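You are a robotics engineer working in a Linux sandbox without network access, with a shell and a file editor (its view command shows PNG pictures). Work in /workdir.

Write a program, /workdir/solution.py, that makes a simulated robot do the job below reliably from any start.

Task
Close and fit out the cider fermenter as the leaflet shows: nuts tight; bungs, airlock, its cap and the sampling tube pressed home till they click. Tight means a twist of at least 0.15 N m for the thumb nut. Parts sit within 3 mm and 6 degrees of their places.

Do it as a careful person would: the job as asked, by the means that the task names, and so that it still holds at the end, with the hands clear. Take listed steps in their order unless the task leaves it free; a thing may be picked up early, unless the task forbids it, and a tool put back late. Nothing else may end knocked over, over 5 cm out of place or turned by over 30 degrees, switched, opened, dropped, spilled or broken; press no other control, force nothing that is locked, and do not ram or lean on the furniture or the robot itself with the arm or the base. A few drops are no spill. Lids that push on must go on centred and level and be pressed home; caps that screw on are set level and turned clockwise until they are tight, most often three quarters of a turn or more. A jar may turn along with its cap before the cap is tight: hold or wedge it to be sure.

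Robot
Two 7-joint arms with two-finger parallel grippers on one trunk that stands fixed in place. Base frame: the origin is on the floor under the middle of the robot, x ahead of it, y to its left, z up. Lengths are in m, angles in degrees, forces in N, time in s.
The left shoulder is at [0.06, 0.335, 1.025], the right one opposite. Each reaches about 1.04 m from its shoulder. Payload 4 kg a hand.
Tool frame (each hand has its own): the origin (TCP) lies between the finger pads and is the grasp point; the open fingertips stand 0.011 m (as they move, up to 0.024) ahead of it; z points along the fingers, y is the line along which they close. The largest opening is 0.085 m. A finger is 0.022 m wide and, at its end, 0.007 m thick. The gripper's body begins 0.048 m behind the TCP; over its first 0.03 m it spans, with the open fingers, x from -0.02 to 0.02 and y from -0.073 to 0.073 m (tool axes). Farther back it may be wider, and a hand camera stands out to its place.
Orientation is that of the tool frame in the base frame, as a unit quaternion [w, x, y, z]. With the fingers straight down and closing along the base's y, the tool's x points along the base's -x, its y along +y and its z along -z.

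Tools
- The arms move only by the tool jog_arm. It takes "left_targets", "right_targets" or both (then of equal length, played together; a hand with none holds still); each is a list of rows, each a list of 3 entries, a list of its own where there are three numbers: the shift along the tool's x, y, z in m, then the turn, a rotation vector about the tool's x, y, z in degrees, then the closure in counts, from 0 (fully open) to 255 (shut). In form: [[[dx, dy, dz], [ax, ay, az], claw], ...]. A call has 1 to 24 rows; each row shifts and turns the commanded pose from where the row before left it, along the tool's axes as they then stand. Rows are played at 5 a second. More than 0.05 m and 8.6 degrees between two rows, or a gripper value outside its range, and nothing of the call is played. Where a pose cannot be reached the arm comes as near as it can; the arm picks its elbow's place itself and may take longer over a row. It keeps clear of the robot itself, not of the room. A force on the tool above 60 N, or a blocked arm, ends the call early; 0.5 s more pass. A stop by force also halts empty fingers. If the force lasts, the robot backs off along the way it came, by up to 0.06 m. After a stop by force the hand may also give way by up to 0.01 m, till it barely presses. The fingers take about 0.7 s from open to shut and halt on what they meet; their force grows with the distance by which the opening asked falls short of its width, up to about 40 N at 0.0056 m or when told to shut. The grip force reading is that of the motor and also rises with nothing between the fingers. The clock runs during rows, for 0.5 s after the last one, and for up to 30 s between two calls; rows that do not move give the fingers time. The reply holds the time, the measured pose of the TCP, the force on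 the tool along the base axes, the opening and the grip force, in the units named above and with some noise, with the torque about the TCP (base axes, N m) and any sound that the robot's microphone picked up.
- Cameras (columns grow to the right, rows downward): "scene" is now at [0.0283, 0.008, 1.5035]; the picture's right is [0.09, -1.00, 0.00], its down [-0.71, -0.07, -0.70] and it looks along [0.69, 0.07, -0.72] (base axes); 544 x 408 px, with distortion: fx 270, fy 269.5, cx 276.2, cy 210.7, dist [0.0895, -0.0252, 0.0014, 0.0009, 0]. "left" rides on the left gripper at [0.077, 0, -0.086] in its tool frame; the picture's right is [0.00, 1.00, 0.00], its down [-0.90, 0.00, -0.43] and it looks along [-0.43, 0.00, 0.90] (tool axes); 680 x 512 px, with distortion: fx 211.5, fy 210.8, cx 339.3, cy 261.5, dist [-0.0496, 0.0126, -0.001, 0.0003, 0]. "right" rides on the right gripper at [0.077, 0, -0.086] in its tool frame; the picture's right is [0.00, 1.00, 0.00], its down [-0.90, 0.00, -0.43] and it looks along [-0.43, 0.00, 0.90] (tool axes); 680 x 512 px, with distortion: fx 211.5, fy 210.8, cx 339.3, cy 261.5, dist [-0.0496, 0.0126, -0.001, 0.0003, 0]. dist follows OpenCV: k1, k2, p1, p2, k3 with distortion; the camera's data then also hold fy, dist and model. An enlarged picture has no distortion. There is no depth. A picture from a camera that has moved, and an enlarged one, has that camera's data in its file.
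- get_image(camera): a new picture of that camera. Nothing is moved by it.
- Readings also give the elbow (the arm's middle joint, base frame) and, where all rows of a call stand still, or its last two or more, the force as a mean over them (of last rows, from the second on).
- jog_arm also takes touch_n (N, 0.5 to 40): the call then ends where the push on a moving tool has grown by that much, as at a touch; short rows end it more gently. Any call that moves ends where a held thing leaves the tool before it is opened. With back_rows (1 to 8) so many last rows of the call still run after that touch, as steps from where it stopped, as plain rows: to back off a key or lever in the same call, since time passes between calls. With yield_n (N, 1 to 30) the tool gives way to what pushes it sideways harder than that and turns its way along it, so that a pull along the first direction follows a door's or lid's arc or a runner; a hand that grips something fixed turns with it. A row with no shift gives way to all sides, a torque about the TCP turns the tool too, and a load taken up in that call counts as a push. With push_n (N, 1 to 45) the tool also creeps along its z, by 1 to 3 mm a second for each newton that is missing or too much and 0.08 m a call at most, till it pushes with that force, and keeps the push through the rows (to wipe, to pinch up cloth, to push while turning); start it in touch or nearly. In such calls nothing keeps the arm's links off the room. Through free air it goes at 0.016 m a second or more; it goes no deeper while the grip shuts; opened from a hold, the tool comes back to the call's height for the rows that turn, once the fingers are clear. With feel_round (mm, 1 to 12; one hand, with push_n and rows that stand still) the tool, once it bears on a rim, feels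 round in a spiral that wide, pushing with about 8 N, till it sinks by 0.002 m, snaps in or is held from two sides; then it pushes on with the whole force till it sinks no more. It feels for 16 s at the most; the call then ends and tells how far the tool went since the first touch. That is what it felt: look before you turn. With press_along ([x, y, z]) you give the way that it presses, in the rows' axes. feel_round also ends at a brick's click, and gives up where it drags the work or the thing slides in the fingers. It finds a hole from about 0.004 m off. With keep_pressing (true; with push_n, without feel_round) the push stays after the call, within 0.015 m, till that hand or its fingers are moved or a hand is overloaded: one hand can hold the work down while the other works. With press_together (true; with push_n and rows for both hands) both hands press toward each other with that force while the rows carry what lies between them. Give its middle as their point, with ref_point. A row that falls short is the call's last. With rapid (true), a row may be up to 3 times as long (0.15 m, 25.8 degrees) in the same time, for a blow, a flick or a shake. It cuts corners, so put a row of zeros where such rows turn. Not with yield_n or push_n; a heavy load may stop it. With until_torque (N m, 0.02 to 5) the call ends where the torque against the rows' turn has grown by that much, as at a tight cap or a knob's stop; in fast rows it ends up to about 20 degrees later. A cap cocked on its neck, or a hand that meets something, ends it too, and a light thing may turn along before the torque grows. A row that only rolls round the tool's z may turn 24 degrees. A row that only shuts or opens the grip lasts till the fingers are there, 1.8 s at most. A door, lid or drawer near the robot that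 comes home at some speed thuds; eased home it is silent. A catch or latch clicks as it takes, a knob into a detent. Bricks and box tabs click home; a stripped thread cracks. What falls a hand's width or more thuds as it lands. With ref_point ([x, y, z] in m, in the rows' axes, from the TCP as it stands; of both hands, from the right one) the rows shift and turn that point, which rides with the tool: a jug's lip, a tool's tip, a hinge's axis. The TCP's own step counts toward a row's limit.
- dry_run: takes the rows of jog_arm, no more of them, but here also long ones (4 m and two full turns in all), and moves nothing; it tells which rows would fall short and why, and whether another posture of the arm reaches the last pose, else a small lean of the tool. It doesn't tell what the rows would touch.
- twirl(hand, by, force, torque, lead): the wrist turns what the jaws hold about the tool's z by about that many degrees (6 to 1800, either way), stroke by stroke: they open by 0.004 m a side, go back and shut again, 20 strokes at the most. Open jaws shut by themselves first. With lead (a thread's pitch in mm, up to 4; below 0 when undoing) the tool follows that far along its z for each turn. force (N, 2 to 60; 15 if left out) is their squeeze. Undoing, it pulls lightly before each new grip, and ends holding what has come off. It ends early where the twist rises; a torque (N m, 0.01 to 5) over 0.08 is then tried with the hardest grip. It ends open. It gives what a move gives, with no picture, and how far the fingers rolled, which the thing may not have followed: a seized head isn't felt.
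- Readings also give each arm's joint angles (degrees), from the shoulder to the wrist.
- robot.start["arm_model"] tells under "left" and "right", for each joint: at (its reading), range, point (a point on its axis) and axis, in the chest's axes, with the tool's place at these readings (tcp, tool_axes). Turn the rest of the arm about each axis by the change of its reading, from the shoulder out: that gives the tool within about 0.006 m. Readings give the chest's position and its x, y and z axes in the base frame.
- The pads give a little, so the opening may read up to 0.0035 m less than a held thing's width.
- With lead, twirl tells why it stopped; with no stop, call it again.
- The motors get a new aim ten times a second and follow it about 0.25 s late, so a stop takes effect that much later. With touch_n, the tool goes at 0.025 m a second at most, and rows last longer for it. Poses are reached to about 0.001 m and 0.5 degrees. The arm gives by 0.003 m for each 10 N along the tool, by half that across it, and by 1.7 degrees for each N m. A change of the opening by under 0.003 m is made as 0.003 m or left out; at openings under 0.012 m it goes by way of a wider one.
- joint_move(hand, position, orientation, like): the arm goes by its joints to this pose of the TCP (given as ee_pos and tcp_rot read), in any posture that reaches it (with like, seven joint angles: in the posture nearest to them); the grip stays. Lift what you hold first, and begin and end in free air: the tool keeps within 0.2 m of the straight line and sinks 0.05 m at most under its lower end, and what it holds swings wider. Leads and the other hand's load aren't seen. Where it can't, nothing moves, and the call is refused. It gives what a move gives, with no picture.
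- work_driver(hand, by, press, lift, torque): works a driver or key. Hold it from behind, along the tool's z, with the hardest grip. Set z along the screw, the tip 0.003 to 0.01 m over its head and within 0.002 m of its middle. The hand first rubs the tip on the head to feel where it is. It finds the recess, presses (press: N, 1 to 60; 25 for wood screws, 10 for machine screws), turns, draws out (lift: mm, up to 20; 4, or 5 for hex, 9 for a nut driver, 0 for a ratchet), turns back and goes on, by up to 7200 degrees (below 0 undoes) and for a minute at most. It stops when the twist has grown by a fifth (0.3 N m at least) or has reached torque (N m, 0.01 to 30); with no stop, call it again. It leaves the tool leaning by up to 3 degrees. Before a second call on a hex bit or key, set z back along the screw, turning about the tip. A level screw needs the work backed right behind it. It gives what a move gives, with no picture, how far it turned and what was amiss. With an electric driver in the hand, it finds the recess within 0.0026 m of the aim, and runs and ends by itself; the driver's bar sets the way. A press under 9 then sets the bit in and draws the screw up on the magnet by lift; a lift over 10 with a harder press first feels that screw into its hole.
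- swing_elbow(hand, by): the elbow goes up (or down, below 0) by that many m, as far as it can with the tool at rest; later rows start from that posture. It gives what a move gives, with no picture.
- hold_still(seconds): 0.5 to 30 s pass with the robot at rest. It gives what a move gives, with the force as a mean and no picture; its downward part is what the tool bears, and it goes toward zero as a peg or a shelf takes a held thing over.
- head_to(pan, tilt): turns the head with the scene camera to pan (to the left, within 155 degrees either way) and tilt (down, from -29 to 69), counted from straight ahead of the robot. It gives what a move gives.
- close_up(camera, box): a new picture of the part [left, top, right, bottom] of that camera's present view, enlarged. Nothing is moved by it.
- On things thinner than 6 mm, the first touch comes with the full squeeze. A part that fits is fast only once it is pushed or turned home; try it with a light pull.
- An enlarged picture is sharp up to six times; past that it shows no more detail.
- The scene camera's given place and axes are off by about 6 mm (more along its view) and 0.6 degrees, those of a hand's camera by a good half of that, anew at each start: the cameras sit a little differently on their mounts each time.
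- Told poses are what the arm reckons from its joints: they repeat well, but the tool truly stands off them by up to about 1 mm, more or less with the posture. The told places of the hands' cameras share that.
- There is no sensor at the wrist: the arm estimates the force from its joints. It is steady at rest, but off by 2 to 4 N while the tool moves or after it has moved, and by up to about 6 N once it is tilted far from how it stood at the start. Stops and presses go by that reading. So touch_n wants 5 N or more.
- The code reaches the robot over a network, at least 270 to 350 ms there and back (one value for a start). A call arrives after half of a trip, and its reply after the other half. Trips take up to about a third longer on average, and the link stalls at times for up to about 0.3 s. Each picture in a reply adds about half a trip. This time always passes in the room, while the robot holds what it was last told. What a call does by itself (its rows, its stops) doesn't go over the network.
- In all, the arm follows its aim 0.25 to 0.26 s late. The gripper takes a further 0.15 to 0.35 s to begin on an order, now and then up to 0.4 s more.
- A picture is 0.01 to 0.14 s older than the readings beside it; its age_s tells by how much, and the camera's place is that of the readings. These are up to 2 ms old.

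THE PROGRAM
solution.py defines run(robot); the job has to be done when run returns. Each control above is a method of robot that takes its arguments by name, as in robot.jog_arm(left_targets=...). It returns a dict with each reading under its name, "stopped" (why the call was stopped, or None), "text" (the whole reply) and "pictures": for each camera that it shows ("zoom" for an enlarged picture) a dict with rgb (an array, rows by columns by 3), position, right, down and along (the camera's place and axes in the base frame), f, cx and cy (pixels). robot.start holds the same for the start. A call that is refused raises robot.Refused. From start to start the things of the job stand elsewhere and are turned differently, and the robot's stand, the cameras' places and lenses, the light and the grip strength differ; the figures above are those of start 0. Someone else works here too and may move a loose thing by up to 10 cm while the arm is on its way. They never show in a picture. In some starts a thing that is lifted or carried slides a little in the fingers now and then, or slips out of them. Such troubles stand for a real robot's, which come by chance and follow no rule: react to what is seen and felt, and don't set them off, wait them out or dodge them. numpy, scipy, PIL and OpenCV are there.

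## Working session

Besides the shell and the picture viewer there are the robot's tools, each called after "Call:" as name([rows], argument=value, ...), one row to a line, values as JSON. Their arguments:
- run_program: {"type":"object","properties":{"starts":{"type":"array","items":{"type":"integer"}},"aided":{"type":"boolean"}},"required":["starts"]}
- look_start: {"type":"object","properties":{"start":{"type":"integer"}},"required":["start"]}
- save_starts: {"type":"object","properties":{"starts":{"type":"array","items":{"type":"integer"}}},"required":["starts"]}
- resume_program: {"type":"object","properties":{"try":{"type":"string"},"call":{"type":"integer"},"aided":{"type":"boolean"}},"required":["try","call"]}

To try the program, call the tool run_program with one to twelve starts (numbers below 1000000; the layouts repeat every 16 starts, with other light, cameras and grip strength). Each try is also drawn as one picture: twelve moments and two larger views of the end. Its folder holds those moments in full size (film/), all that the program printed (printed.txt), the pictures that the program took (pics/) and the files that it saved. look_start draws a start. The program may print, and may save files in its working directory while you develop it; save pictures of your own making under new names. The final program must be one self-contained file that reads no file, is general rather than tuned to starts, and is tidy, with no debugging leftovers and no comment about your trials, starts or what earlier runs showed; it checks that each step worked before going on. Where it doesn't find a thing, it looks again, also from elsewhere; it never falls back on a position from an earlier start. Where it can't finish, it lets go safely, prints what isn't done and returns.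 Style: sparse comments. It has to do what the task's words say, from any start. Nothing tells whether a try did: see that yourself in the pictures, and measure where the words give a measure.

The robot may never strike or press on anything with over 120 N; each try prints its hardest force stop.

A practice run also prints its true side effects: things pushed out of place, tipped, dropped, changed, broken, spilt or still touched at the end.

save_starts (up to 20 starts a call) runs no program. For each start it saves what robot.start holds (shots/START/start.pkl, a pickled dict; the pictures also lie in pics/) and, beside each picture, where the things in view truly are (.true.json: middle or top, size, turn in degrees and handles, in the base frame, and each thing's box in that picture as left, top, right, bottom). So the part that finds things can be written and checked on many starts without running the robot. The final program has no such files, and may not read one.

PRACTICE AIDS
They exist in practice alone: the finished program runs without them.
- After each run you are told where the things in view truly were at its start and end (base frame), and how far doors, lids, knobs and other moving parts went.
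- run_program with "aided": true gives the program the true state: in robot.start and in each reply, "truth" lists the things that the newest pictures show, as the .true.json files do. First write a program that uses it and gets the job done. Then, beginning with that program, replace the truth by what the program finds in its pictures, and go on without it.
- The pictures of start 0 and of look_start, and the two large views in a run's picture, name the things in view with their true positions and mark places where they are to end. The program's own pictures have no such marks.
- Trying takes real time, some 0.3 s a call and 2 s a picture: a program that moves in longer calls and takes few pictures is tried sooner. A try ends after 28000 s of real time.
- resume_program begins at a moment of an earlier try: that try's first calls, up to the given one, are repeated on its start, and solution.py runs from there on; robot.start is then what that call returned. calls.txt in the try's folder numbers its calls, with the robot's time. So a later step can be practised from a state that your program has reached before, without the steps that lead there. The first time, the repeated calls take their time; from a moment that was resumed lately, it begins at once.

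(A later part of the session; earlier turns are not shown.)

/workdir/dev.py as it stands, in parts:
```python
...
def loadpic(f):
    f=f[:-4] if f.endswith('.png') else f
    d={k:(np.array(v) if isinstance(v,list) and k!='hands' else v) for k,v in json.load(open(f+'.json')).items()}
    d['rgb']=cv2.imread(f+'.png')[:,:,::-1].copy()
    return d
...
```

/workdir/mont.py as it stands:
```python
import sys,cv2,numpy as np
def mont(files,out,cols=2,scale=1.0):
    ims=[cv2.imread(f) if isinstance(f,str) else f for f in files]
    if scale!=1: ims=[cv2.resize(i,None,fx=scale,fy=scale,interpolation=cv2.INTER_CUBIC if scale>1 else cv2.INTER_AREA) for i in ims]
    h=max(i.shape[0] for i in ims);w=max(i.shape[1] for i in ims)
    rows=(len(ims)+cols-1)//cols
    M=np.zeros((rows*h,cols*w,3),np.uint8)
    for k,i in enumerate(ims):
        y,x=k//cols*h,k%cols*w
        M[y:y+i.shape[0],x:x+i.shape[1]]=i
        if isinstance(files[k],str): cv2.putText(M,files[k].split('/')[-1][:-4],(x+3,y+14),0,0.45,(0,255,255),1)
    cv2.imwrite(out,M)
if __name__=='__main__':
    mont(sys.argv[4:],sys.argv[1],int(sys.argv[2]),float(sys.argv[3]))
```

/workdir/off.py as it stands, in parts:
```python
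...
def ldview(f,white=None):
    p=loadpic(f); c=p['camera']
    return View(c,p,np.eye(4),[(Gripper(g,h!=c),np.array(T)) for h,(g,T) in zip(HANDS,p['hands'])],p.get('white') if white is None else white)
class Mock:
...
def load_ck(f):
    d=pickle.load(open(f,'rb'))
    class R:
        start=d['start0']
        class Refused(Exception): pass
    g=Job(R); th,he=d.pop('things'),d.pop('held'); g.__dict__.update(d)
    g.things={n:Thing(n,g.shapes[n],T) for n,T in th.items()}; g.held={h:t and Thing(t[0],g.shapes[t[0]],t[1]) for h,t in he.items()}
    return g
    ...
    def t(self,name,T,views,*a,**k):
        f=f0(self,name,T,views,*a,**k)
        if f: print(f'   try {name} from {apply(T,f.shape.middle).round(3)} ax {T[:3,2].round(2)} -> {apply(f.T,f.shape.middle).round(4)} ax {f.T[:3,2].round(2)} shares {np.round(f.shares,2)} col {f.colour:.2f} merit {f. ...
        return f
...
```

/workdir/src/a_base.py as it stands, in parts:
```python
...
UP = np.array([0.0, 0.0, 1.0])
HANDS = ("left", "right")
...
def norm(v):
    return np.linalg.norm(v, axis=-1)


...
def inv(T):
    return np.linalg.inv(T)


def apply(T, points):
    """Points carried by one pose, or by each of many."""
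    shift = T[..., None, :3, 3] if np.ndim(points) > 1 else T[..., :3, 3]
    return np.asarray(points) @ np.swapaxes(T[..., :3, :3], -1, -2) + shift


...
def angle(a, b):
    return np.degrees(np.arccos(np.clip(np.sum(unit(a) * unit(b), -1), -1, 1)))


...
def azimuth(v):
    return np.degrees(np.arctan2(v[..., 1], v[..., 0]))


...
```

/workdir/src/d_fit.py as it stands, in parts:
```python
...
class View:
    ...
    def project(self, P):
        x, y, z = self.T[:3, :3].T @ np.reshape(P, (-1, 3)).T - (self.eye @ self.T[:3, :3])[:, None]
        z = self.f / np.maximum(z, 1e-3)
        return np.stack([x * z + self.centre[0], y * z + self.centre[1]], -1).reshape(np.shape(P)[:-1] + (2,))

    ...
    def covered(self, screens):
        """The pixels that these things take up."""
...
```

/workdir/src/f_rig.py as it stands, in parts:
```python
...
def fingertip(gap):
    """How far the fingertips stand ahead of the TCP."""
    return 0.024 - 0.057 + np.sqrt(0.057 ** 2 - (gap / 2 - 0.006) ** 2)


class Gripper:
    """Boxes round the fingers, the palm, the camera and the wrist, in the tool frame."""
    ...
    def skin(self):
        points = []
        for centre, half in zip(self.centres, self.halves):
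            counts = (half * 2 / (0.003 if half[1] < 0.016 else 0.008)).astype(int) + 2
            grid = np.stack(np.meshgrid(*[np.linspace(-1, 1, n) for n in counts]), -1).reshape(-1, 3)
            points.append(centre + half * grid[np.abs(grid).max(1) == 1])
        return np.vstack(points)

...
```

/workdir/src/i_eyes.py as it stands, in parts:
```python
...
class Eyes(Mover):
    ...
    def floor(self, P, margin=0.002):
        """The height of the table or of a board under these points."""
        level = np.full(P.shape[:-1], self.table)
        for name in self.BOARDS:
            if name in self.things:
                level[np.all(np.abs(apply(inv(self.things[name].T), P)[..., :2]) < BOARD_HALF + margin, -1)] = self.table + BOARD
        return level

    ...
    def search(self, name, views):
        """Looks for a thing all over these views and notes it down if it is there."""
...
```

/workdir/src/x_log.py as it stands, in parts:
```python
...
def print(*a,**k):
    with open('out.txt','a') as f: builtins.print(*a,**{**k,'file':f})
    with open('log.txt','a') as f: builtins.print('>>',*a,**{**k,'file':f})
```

```bash
cd /workdir && cat > lg <<'E'
#!/bin/bash
# lg RUN a b : condensed log lines of calls a..b
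awk -v a=$2 -v b=$3 '/^#/{n=substr($1,2)+0} n>=a && n<=b' /workdir/runs/$1/log.txt | grep -v "^   try\|^>>  *p\[" | sed -E "s/'like': \[[^]]*\]//; s/ M=\[[^]]*\]//; s/'position': /to /; s/'box'.*//; s/ gf=[0-9.]*//; s/; the commanded pose is now the measured one//; s/jog_arm/jog/; s/joint_move/jm/" | cut -c1-${4:-230}
E
chmod +x lg; ./lg 026_start69 443 447; ./lg 026_start69 460 462 ; ./lg 026_start69 490 496; ./lg 026_start59 169 172;  ./lg 026_start59 190 193; ./lg 026_start62 155 158
```

```text
#443 jog right {} rows=1 t=1232.1 p=[0.7422, -0.0952, 0.7973] q=[-16, 76, -32, 62, -41, 49, 17] F=[0.8, -0.2, -3.5] gap=0.0416 | stops so far: 1
#444 close_up  {'camera': 'right', 
#445 jog right {} rows=2 t=1234.0 p=[0.7445, -0.0759, 0.7869] q=[-15, 77, -33, 60, -42, 48, 17] F=[0.8, -1.0, -2.5] gap=0.0416 | stops so far: 1
#446 jog right {'touch_n': 7} rows=9 t=1236.2 p=[0.7486, -0.0662, 0.7857] q=[-14, 78, -33, 60, -42, 47, 17] F=[1.7, -0.3, -1.6] gap=0.0416 | stops so far: 1 ; stopped in row 7 (right hand): the force on the tool changed by as much
#447 jog right {} rows=4 t=1237.8 p=[0.7387, -0.1103, 0.8083] q=[-18, 74, -33, 63, -41, 50, 18] F=[1.2, 1.0, -2.9] gap=0.0416 | stops so far: 1
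>> Trouble: the fingers met something on their way to the airlock body.
>>       at close_in:1831 < seize:1835 < w:2503 < take:1873 < fetch:1887 < install:2324 Trouble call 447
>> == checkpoint trouble: call 447 t=1237.8 cpu=111
#460 jog right {} rows=2 t=1262.2 p=[0.7323, -0.0662, 0.7867] q=[-6, 85, -18, 34, -47, 78, 8] F=[1.1, 0.1, -1.9] gap=0.0416 | stops so far: 1
#461 jog right {'touch_n': 7} rows=9 t=1264.2 p=[0.7337, -0.0599, 0.7868] q=[-5, 85, -18, 34, -47, 77, 8] F=[0.7, 0.5, -1.4] gap=0.0416 | stops so far: 1 ; stopped in row 6 (right hand): the force on the tool changed by as much as
#462 jog right {} rows=5 t=1266.0 p=[0.737, -0.1061, 0.8085] q=[-8, 83, -17, 33, -46, 81, 8] F=[-0.7, 1.1, -3.4] gap=0.0416 | stops so far: 1
>> Trouble: the fingers met something on their way to the airlock body.
>>       at close_in:1831 < seize:1835 < w:2503 < take:1873 < fetch:1887 < install:2324 Trouble call 462
>> == checkpoint trouble: call 462 t=1266.0 cpu=115
#490 jog right {} rows=1 t=1335.2 p=[0.7339, -0.0859, 0.7947] q=[-2, 83, 4, 34, 112, -86, 12] F=[0.4, 1.3, -2.5] gap=0.0416 | stops so far: 1
#491 close_up  {'camera': 'right', 
#492 jog right {} rows=1 t=1336.9 p=[0.73, -0.0702, 0.7877] q=[-1, 84, 4, 33, 112, -85, 12] F=[0.7, 0.7, -3.9] gap=0.0416 | stops so far: 1
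#493 close_up  {'camera': 'right', 
#494 jog right {} rows=1 t=1338.6 p=[0.7334, -0.0616, 0.7868] q=[0, 84, 4, 34, 112, -84, 13] F=[-0.4, -1.5, 0.5] gap=0.0416 | stops so far: 1
#495 jog right {} rows=1 t=1339.6 p=[0.7333, -0.0616, 0.7865] q=[0, 84, 1, 34, 114, -83, 12] F=[-1.5, -1.6, 4.8] gap=0.0412 | stops so far: 1
#496 jog right {} rows=1 t=1340.7 p=[0.7335, -0.0617, 0.7865] q=[0, 84, 1, 33, 114, -83, 12] F=[-0.3, -0.7, 6.8] gap=0.0407 | stops so far: 1
>> Trouble: the right hand did not get to its place (None).
>>       at settle:1069 < close_in:1827 < seize:1835 < w:2503 < take:1873 < fetch:1887 < install:2324 Trouble call 496
>> == checkpoint trouble: call 496 t=1340.7 cpu=123
#169 close_up  {'camera': 'right', 
#170 jog right {} rows=2 t=546.9 p=[0.6624, 0.1732, 0.791] q=[23, 65, -35, 65, 52, 28, 36] F=[-0.8, -0.1, 2.7] gap=0.0376 | 
#171 jog right {'touch_n': 7} rows=9 t=549.5 p=[0.6713, 0.1829, 0.7736] q=[24, 68, -35, 61, 52, 29, 38] F=[-2.1, -3.4, 5.6] gap=0.0376 | 
#172 jog right {} rows=5 t=551.4 p=[0.6524, 0.1634, 0.8154] q=[22, 62, -35, 69, 51, 29, 36] F=[-1.8, -0.9, -1.0] gap=0.0376 | 
>> Trouble: the fingers met something on their way to the second nut.
>>       at close_in:1831 < seize:1835 < w:2503 < take:1873 < fetch:1887 < install:2324 Trouble call 172
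>> == checkpoint trouble: call 172 t=551.4 cpu=65
#190 close_up  {'camera': 'right', 
#191 jog right {} rows=1 t=597.2 p=[0.6554, 0.1647, 0.7842] q=[21, 64, -32, 85, 134, 22, -21] F=[-2.1, -1.2, -1.3] gap=0.0376 | 
#192 jog right {'touch_n': 7} rows=9 t=599.8 p=[0.6653, 0.1743, 0.7743] q=[23, 66, -31, 81, 132, 21, -19] F=[-2.6, -0.7, 1.2] gap=0.0376 | stopped in row 9 (right hand): the force on the tool changed by as much as was asked; the c
#193 jog right {} rows=4 t=601.4 p=[0.6363, 0.1494, 0.8061] q=[19, 61, -35, 91, 134, 25, -22] F=[-2.1, 0.1, -0.4] gap=0.0376 | 
>> Trouble: the fingers met something on their way to the second nut.
>>       at close_in:1831 < seize:1835 < w:2503 < take:1873 < fetch:1887 < install:2324 Trouble call 193
>> == checkpoint trouble: call 193 t=601.4 cpu=67
#155 close_up  {'camera': 'left', 
#156 jog left {} rows=1 t=365.9 p=[0.5889, -0.1678, 0.8538] q=[6, 65, -33, 94, -114, 32, -96] F=[1.7, -1.4, 0.1] gap=0.0369 | 
#157 jog left {'touch_n': 7} rows=9 t=368.0 p=[0.5917, -0.1754, 0.8511] q=[7, 66, -33, 92, -115, 32, -95] F=[1.1, -0.8, -0.2] gap=0.0369 | stopped in row 6 (left hand): the force on the tool changed by as much as was asked (hand o
#158 jog left {} rows=4 t=369.6 p=[0.5785, -0.1307, 0.869] q=[1, 62, -34, 99, -112, 34, -96] F=[1.8, -1.8, 0.0] gap=0.0369 | 
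>> Trouble: the fingers met something on their way to the first nut.
>>       at close_in:1831 < seize:1835 < w:2503 < pass_over:1962 < w:2503 < take:1877 < fetch:1887 < install:2324 Trouble call 158
>> == checkpoint trouble: call 158 t=369.6 cpu=80
```

```bash
cd /workdir && python3 mont.py /tmp/m.png 3 0.75 runs/026_start69/p0438.png runs/026_start69/p0444.png runs/026_start69/p0493.png runs/026_start59/p0163.png runs/026_start59/p0169.png runs/026_start59/p0190.png runs/026_start62/p0155.png runs/026_start59/p0486.png runs/026_start55/p0476.png; ls runs/026_start59/p048*.png runs/026_start55/p047*.png
```

```text
runs/026_start55/p0470.png
runs/026_start55/p0471.png
runs/026_start55/p0476.png
runs/026_start59/p0481.png
runs/026_start59/p0486.png
```

View /tmp/m.png

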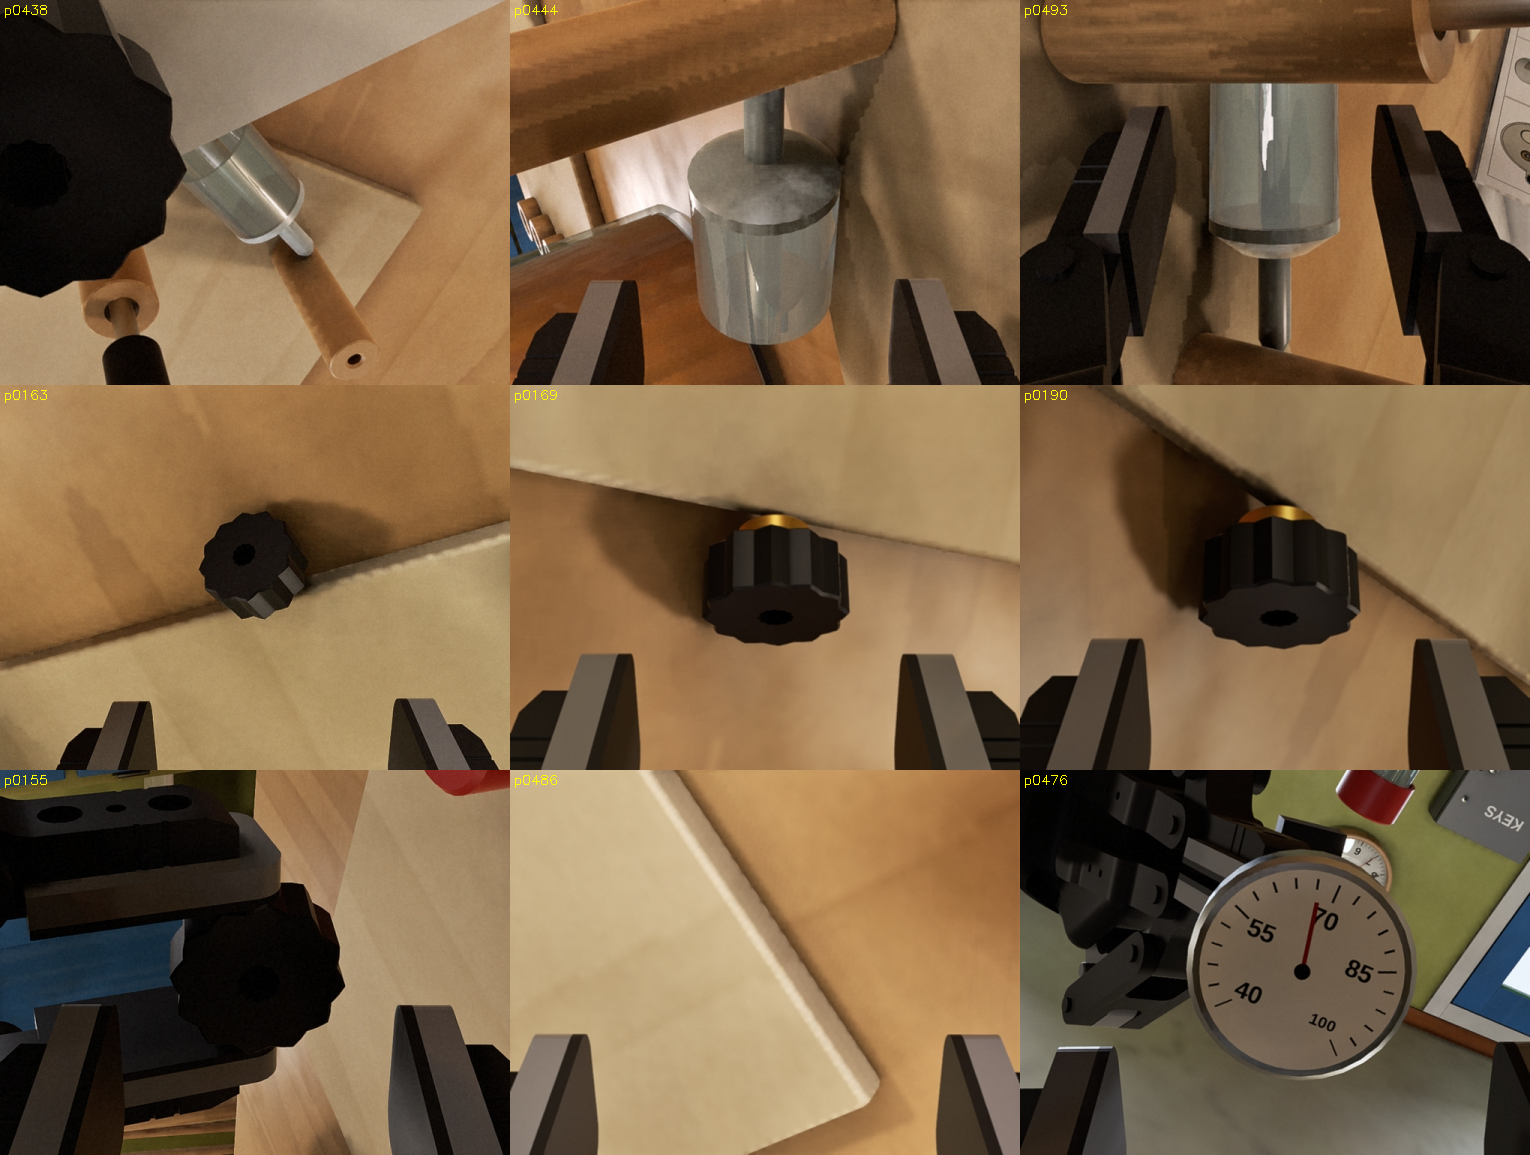

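```bash
cd /workdir && cat >> off.py <<'E'
import re as _re
def call_state(R,n):
    for l in open(R+'log.txt'):
        if l.startswith(f'#{n} '): return l.split()[2],np.array(eval(_re.search(r' p=(\[.*?\])',l)[1])),np.array(eval(_re.search(r' q=(\[.*?\])',l)[1]),float),float(_re.search(r'gap=([0-9.]+)',l)[1])
def tool_at(R,n,pic):
    h,p,q,gap=call_state(R,n); d=json.load(open(R+f'p{pic:04d}.json')); T=np.array(d['hands'][HANDS.index(h)][1]); T[:3,3]=p; return T,gap
def nearest(g,T,gap,extra={}):
    H=Gripper(gap); res=[]
    for name,P in {**{n:apply(t.T,t.shape.skin(0.002)) for n,t in g.things.items()},**extra}.items():
        X=apply(inv(T),P); d=norm(np.maximum(np.abs(X[:,None]-H.centres)-H.halves,0)); i,b=np.unravel_index(d.argmin(),d.shape)
        res.append((d.min(),name,b,X[i],P[i]))
    for d,name,b,X,P in sorted(res,key=lambda r:r[0])[:3]: print(f'    {name} {d*1000:.1f} mm box {b} tool {np.round(X*1000)} at {P.round(3)}')
    C=apply(T,H.corners.reshape(-1,3)); low=C[:,2]-g.floor(C,0); print('    floor',round(low.min()*1000,1),'box',low.argmin()//8,'tilt',round(angle(T[:3,2],-UP)),'y.z',T[2,1].round(2))
E
cat > /tmp/r7.py <<'E'
from off import *
for s,n,pic,ck in ((69,446,444,447),(69,461,459,462),(69,496,493,496),(59,171,169,172),(59,192,190,193),(59,209,207,210)):
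    R=f'runs/026_start{s}/'; g=load_ck(R+f'ck_{ck}.pkl'); T,gap=tool_at(R,n,pic); print(s,n,'table',round(g.table,4),'aim off',((g.tried[-1][:3,3]-T[:3,3])@T[:3,:3]*1000).round(1)); nearest(g,T,gap)
    if n in(446,171): print([(t['name'],t['centre'],t['yaw']) for t in g.truth if 'board' in t['name']],[(g.things[b].T[:3,3],azimuth(g.things[b].T[:3,0])) for b in g.BOARDS])
R='runs/026_start62/'; g=load_ck(R+'ck_158.pkl'); T,gap=tool_at(R,157,155); d=json.load(open(R+'p0155.json')); g2,T2=d['hands'][1]
nearest(g,T,gap,{'giver':apply(np.array(T2),Gripper(g2).skin()),'nut':apply(np.array(T2)@g.held['right'].T,g.shapes['first nut'].skin(0.002))}); print(((g.tried[-1][:3,3]-T[:3,3])@T[:3,:3]*1000).round(1))
print([(t['centre'],t['tilt']) for t in g.truth if 'nut' in t['name']],apply(np.array(T2)@g.held['right'].T,g.shapes['first nut'].middle))
E
./py /tmp/r7.py; sed -n '/^#144 /,/^#157 /p' runs/026_start62/log.txt | grep ">>" | cut -c1-200
```

```text
69 446 table 0.7401 aim off [-0.3  4.1 14.2]
    airlock body 3.5 mm box 0 tool [ 7. 18. 24.] at [ 0.755 -0.055  0.758]
    sampling tube 24.9 mm box 5 tool [-44. -38. -30.] at [ 0.71  -0.063  0.839]
    bell 84.1 mm box 9 tool [  69.  125. -217.] at [ 0.745 -0.326  0.773]
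    floor 8.2 box 6 tilt 61 y.z -0.87
[('airlock board', [0.694, -0.156, 0.78], -95.0), ('lid board', [0.731, 0.413, 0.752], -97.0)] [(array([0.7314, 0.4138, 0.7381]), np.float64(-97.33242798076961)), (array([0.7314, 0.4138, 0.738 ]), np.float64(-97.34802948191475))]
69 461 table 0.7401 aim off [-0.6  3.5 18.2]
    airlock body 4.0 mm box 0 tool [13. 18. 24.] at [ 0.74  -0.047  0.758]
    sampling tube 10.2 mm box 0 tool [-21.  30.  11.] at [ 0.705 -0.062  0.761]
    thermometer 77.8 mm box 0 tool [-71.  27.  72.] at [ 0.653 -0.004  0.75 ]
    floor 4.6 box 6 tilt 64 y.z -0.86
69 496 table 0.7401 aim off [ 0.5 -3.1 19.9]
    airlock body 8.5 mm box 3 tool [-14. -14.  27.] at [ 0.742 -0.044  0.759]
    sampling tube 10.1 mm box 3 tool [ 21. -30.  14.] at [ 0.705 -0.062  0.759]
    bell 78.4 mm box 9 tool [ -28. -123. -235.] at [ 0.752 -0.327  0.773]
    floor 3.7 box 6 tilt 65 y.z 0.87
59 171 table 0.7399 aim off [ 0.4 -2.7  2.7]
    lid board 3.8 mm box 3 tool [ 14. -18.  25.] at [0.66  0.201 0.748]
    second nut 3.9 mm box 3 tool [ -7. -15.  20.] at [0.669 0.181 0.748]
    jar 10.9 mm box 8 tool [ -66.   32. -118.] at [0.678 0.085 0.872]
    floor -0.3 box 3 tilt 33 y.z 0.48
[('lid board', [0.705, 0.338, 0.752], -89.0)] [(array([0.7055, 0.337 , 0.7382]), np.float64(-89.2174835863669)), (array([ 0.6784, -0.2886,  0.7386]), np.float64(-86.18389069038234))]
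59 192 table 0.7399 aim off [ 2.4 -3.4  4.5]
    second nut 5.1 mm box 3 tool [ -1. -15.  26.] at [0.673 0.18  0.747]
    lid board 15.8 mm box 3 tool [ 24. -11.  28.] at [0.66  0.201 0.748]
    jar 24.6 mm box 8 tool [ -77.   41. -102.] at [0.678 0.083 0.872]
    floor 0.1 box 3 tilt 49 y.z 0.76
59 209 table 0.7399 aim off [ 0.4 -2.3  2.9]
    second nut 4.9 mm box 3 tool [-10. -14.  23.] at [0.672 0.18  0.747]
    lid board 6.3 mm box 3 tool [ 15. -17.  27.] at [0.656 0.201 0.748]
    lid 9.0 mm box 9 tool [ -52.   50. -138.] at [0.677 0.081 0.895]
    floor -0.6 box 3 tilt 43 y.z 0.63
    giver 0.0 mm box 3 tool [-11. -23.  18.] at [ 0.608 -0.196  0.868]
    nut 4.8 mm box 3 tool [  3. -14.  23.] at [ 0.595 -0.201  0.856]
    airlock board 38.9 mm box 6 tool [-42.  95. -32.] at [ 0.62  -0.105  0.774]
    floor 52.7 box 6 tilt 71 y.z -0.94
[ 2.7 -0.4 12.8]
[([0.659, 0.302, 0.759], 0), ([0.599, -0.211, 0.839], 75)] [ 0.5972 -0.206   0.8415]
```

```bash
cd /workdir && cat > /tmp/r8.py <<'E'
from off import *
ims=[]
for f in ('runs/026_start52/p0206','runs/026_start52/p0202','runs/026_start69/p0493','runs/026_start62/p0155'):
    v=ldview(f); im=v.rgb[:,:,::-1].copy(); im=np.clip(im*1.0+25,0,255).astype(np.uint8)
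    m=v.covered(v.hands).astype(np.uint8)
    cv2.drawContours(im,cv2.findContours(m,cv2.RETR_LIST,cv2.CHAIN_APPROX_NONE)[0],-1,(255,0,255),1); ims.append(im)
mont(ims,'/tmp/m.png',2,0.9)
E
./py /tmp/r8.py
```

```text
(no output)
```

View /tmp/m.png

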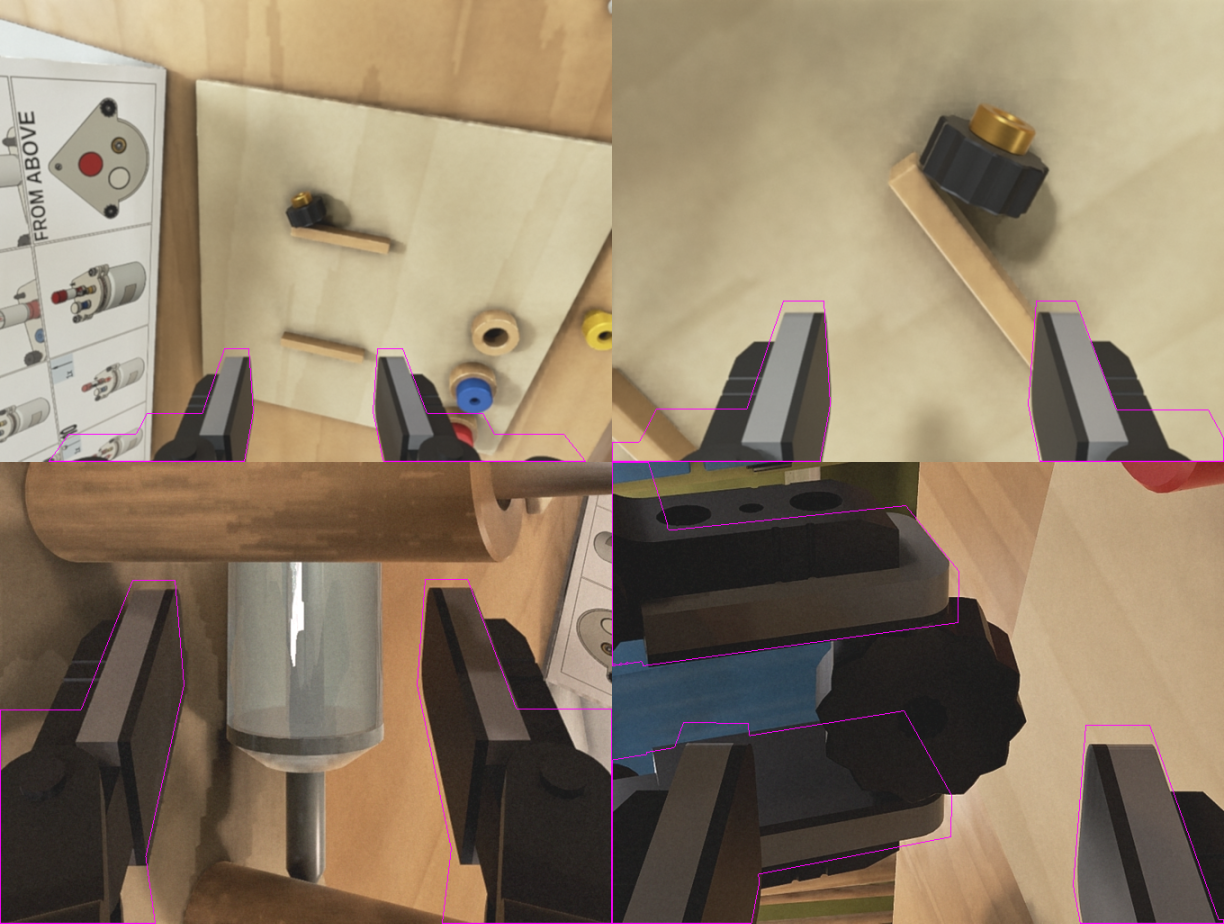

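```bash
cd /workdir && cat > /tmp/r8.py <<'E'
from off import *
ims=[]
def boxes(gap):
    g,tip=gap/2,fingertip(gap)
    return [[-0.011, g, tip - 0.038, 0.011, g + 0.007, tip],[-0.0075,g+0.007,tip-0.036,0.0075,g+0.0135,tip-0.006]]
E8=[(a,b) for a in range(8) for b in range(a) if bin(a^b).count('1')==1]
for f in ('runs/026_start52/p0202','runs/026_start69/p0493','runs/026_start62/p0155','runs/026_start52/p0072','runs/026_start59/p0489','runs/026_start62/p0499'):
    try: v=ldview(f)
    except Exception: continue
    d=loadpic(f); im=(255*(v.rgb[:,:,::-1]/255.)**0.6).astype(np.uint8).copy()
    for gap,T in d['hands']:
        for k,(a,b,c,dd,e,ff) in enumerate(boxes(gap)):
            for s in (1,-1):
                C=apply(np.array(T),np.array([[x,s*y,z] for x in (a,dd) for y in (b,e) for z in (c,ff)]))
                if ((C-v.eye)@v.T[:3,2]).min()<0.01: continue
                uv=v.project(C).round().astype(int)
                if k:
                    for i,j in E8: cv2.line(im,tuple(uv[i]),tuple(uv[j]),(255,0,255),1)
    ims.append(im)
mont(ims,'/tmp/m.png',3,0.8)
E
./py /tmp/r8.py
```

```text
(no output)
```

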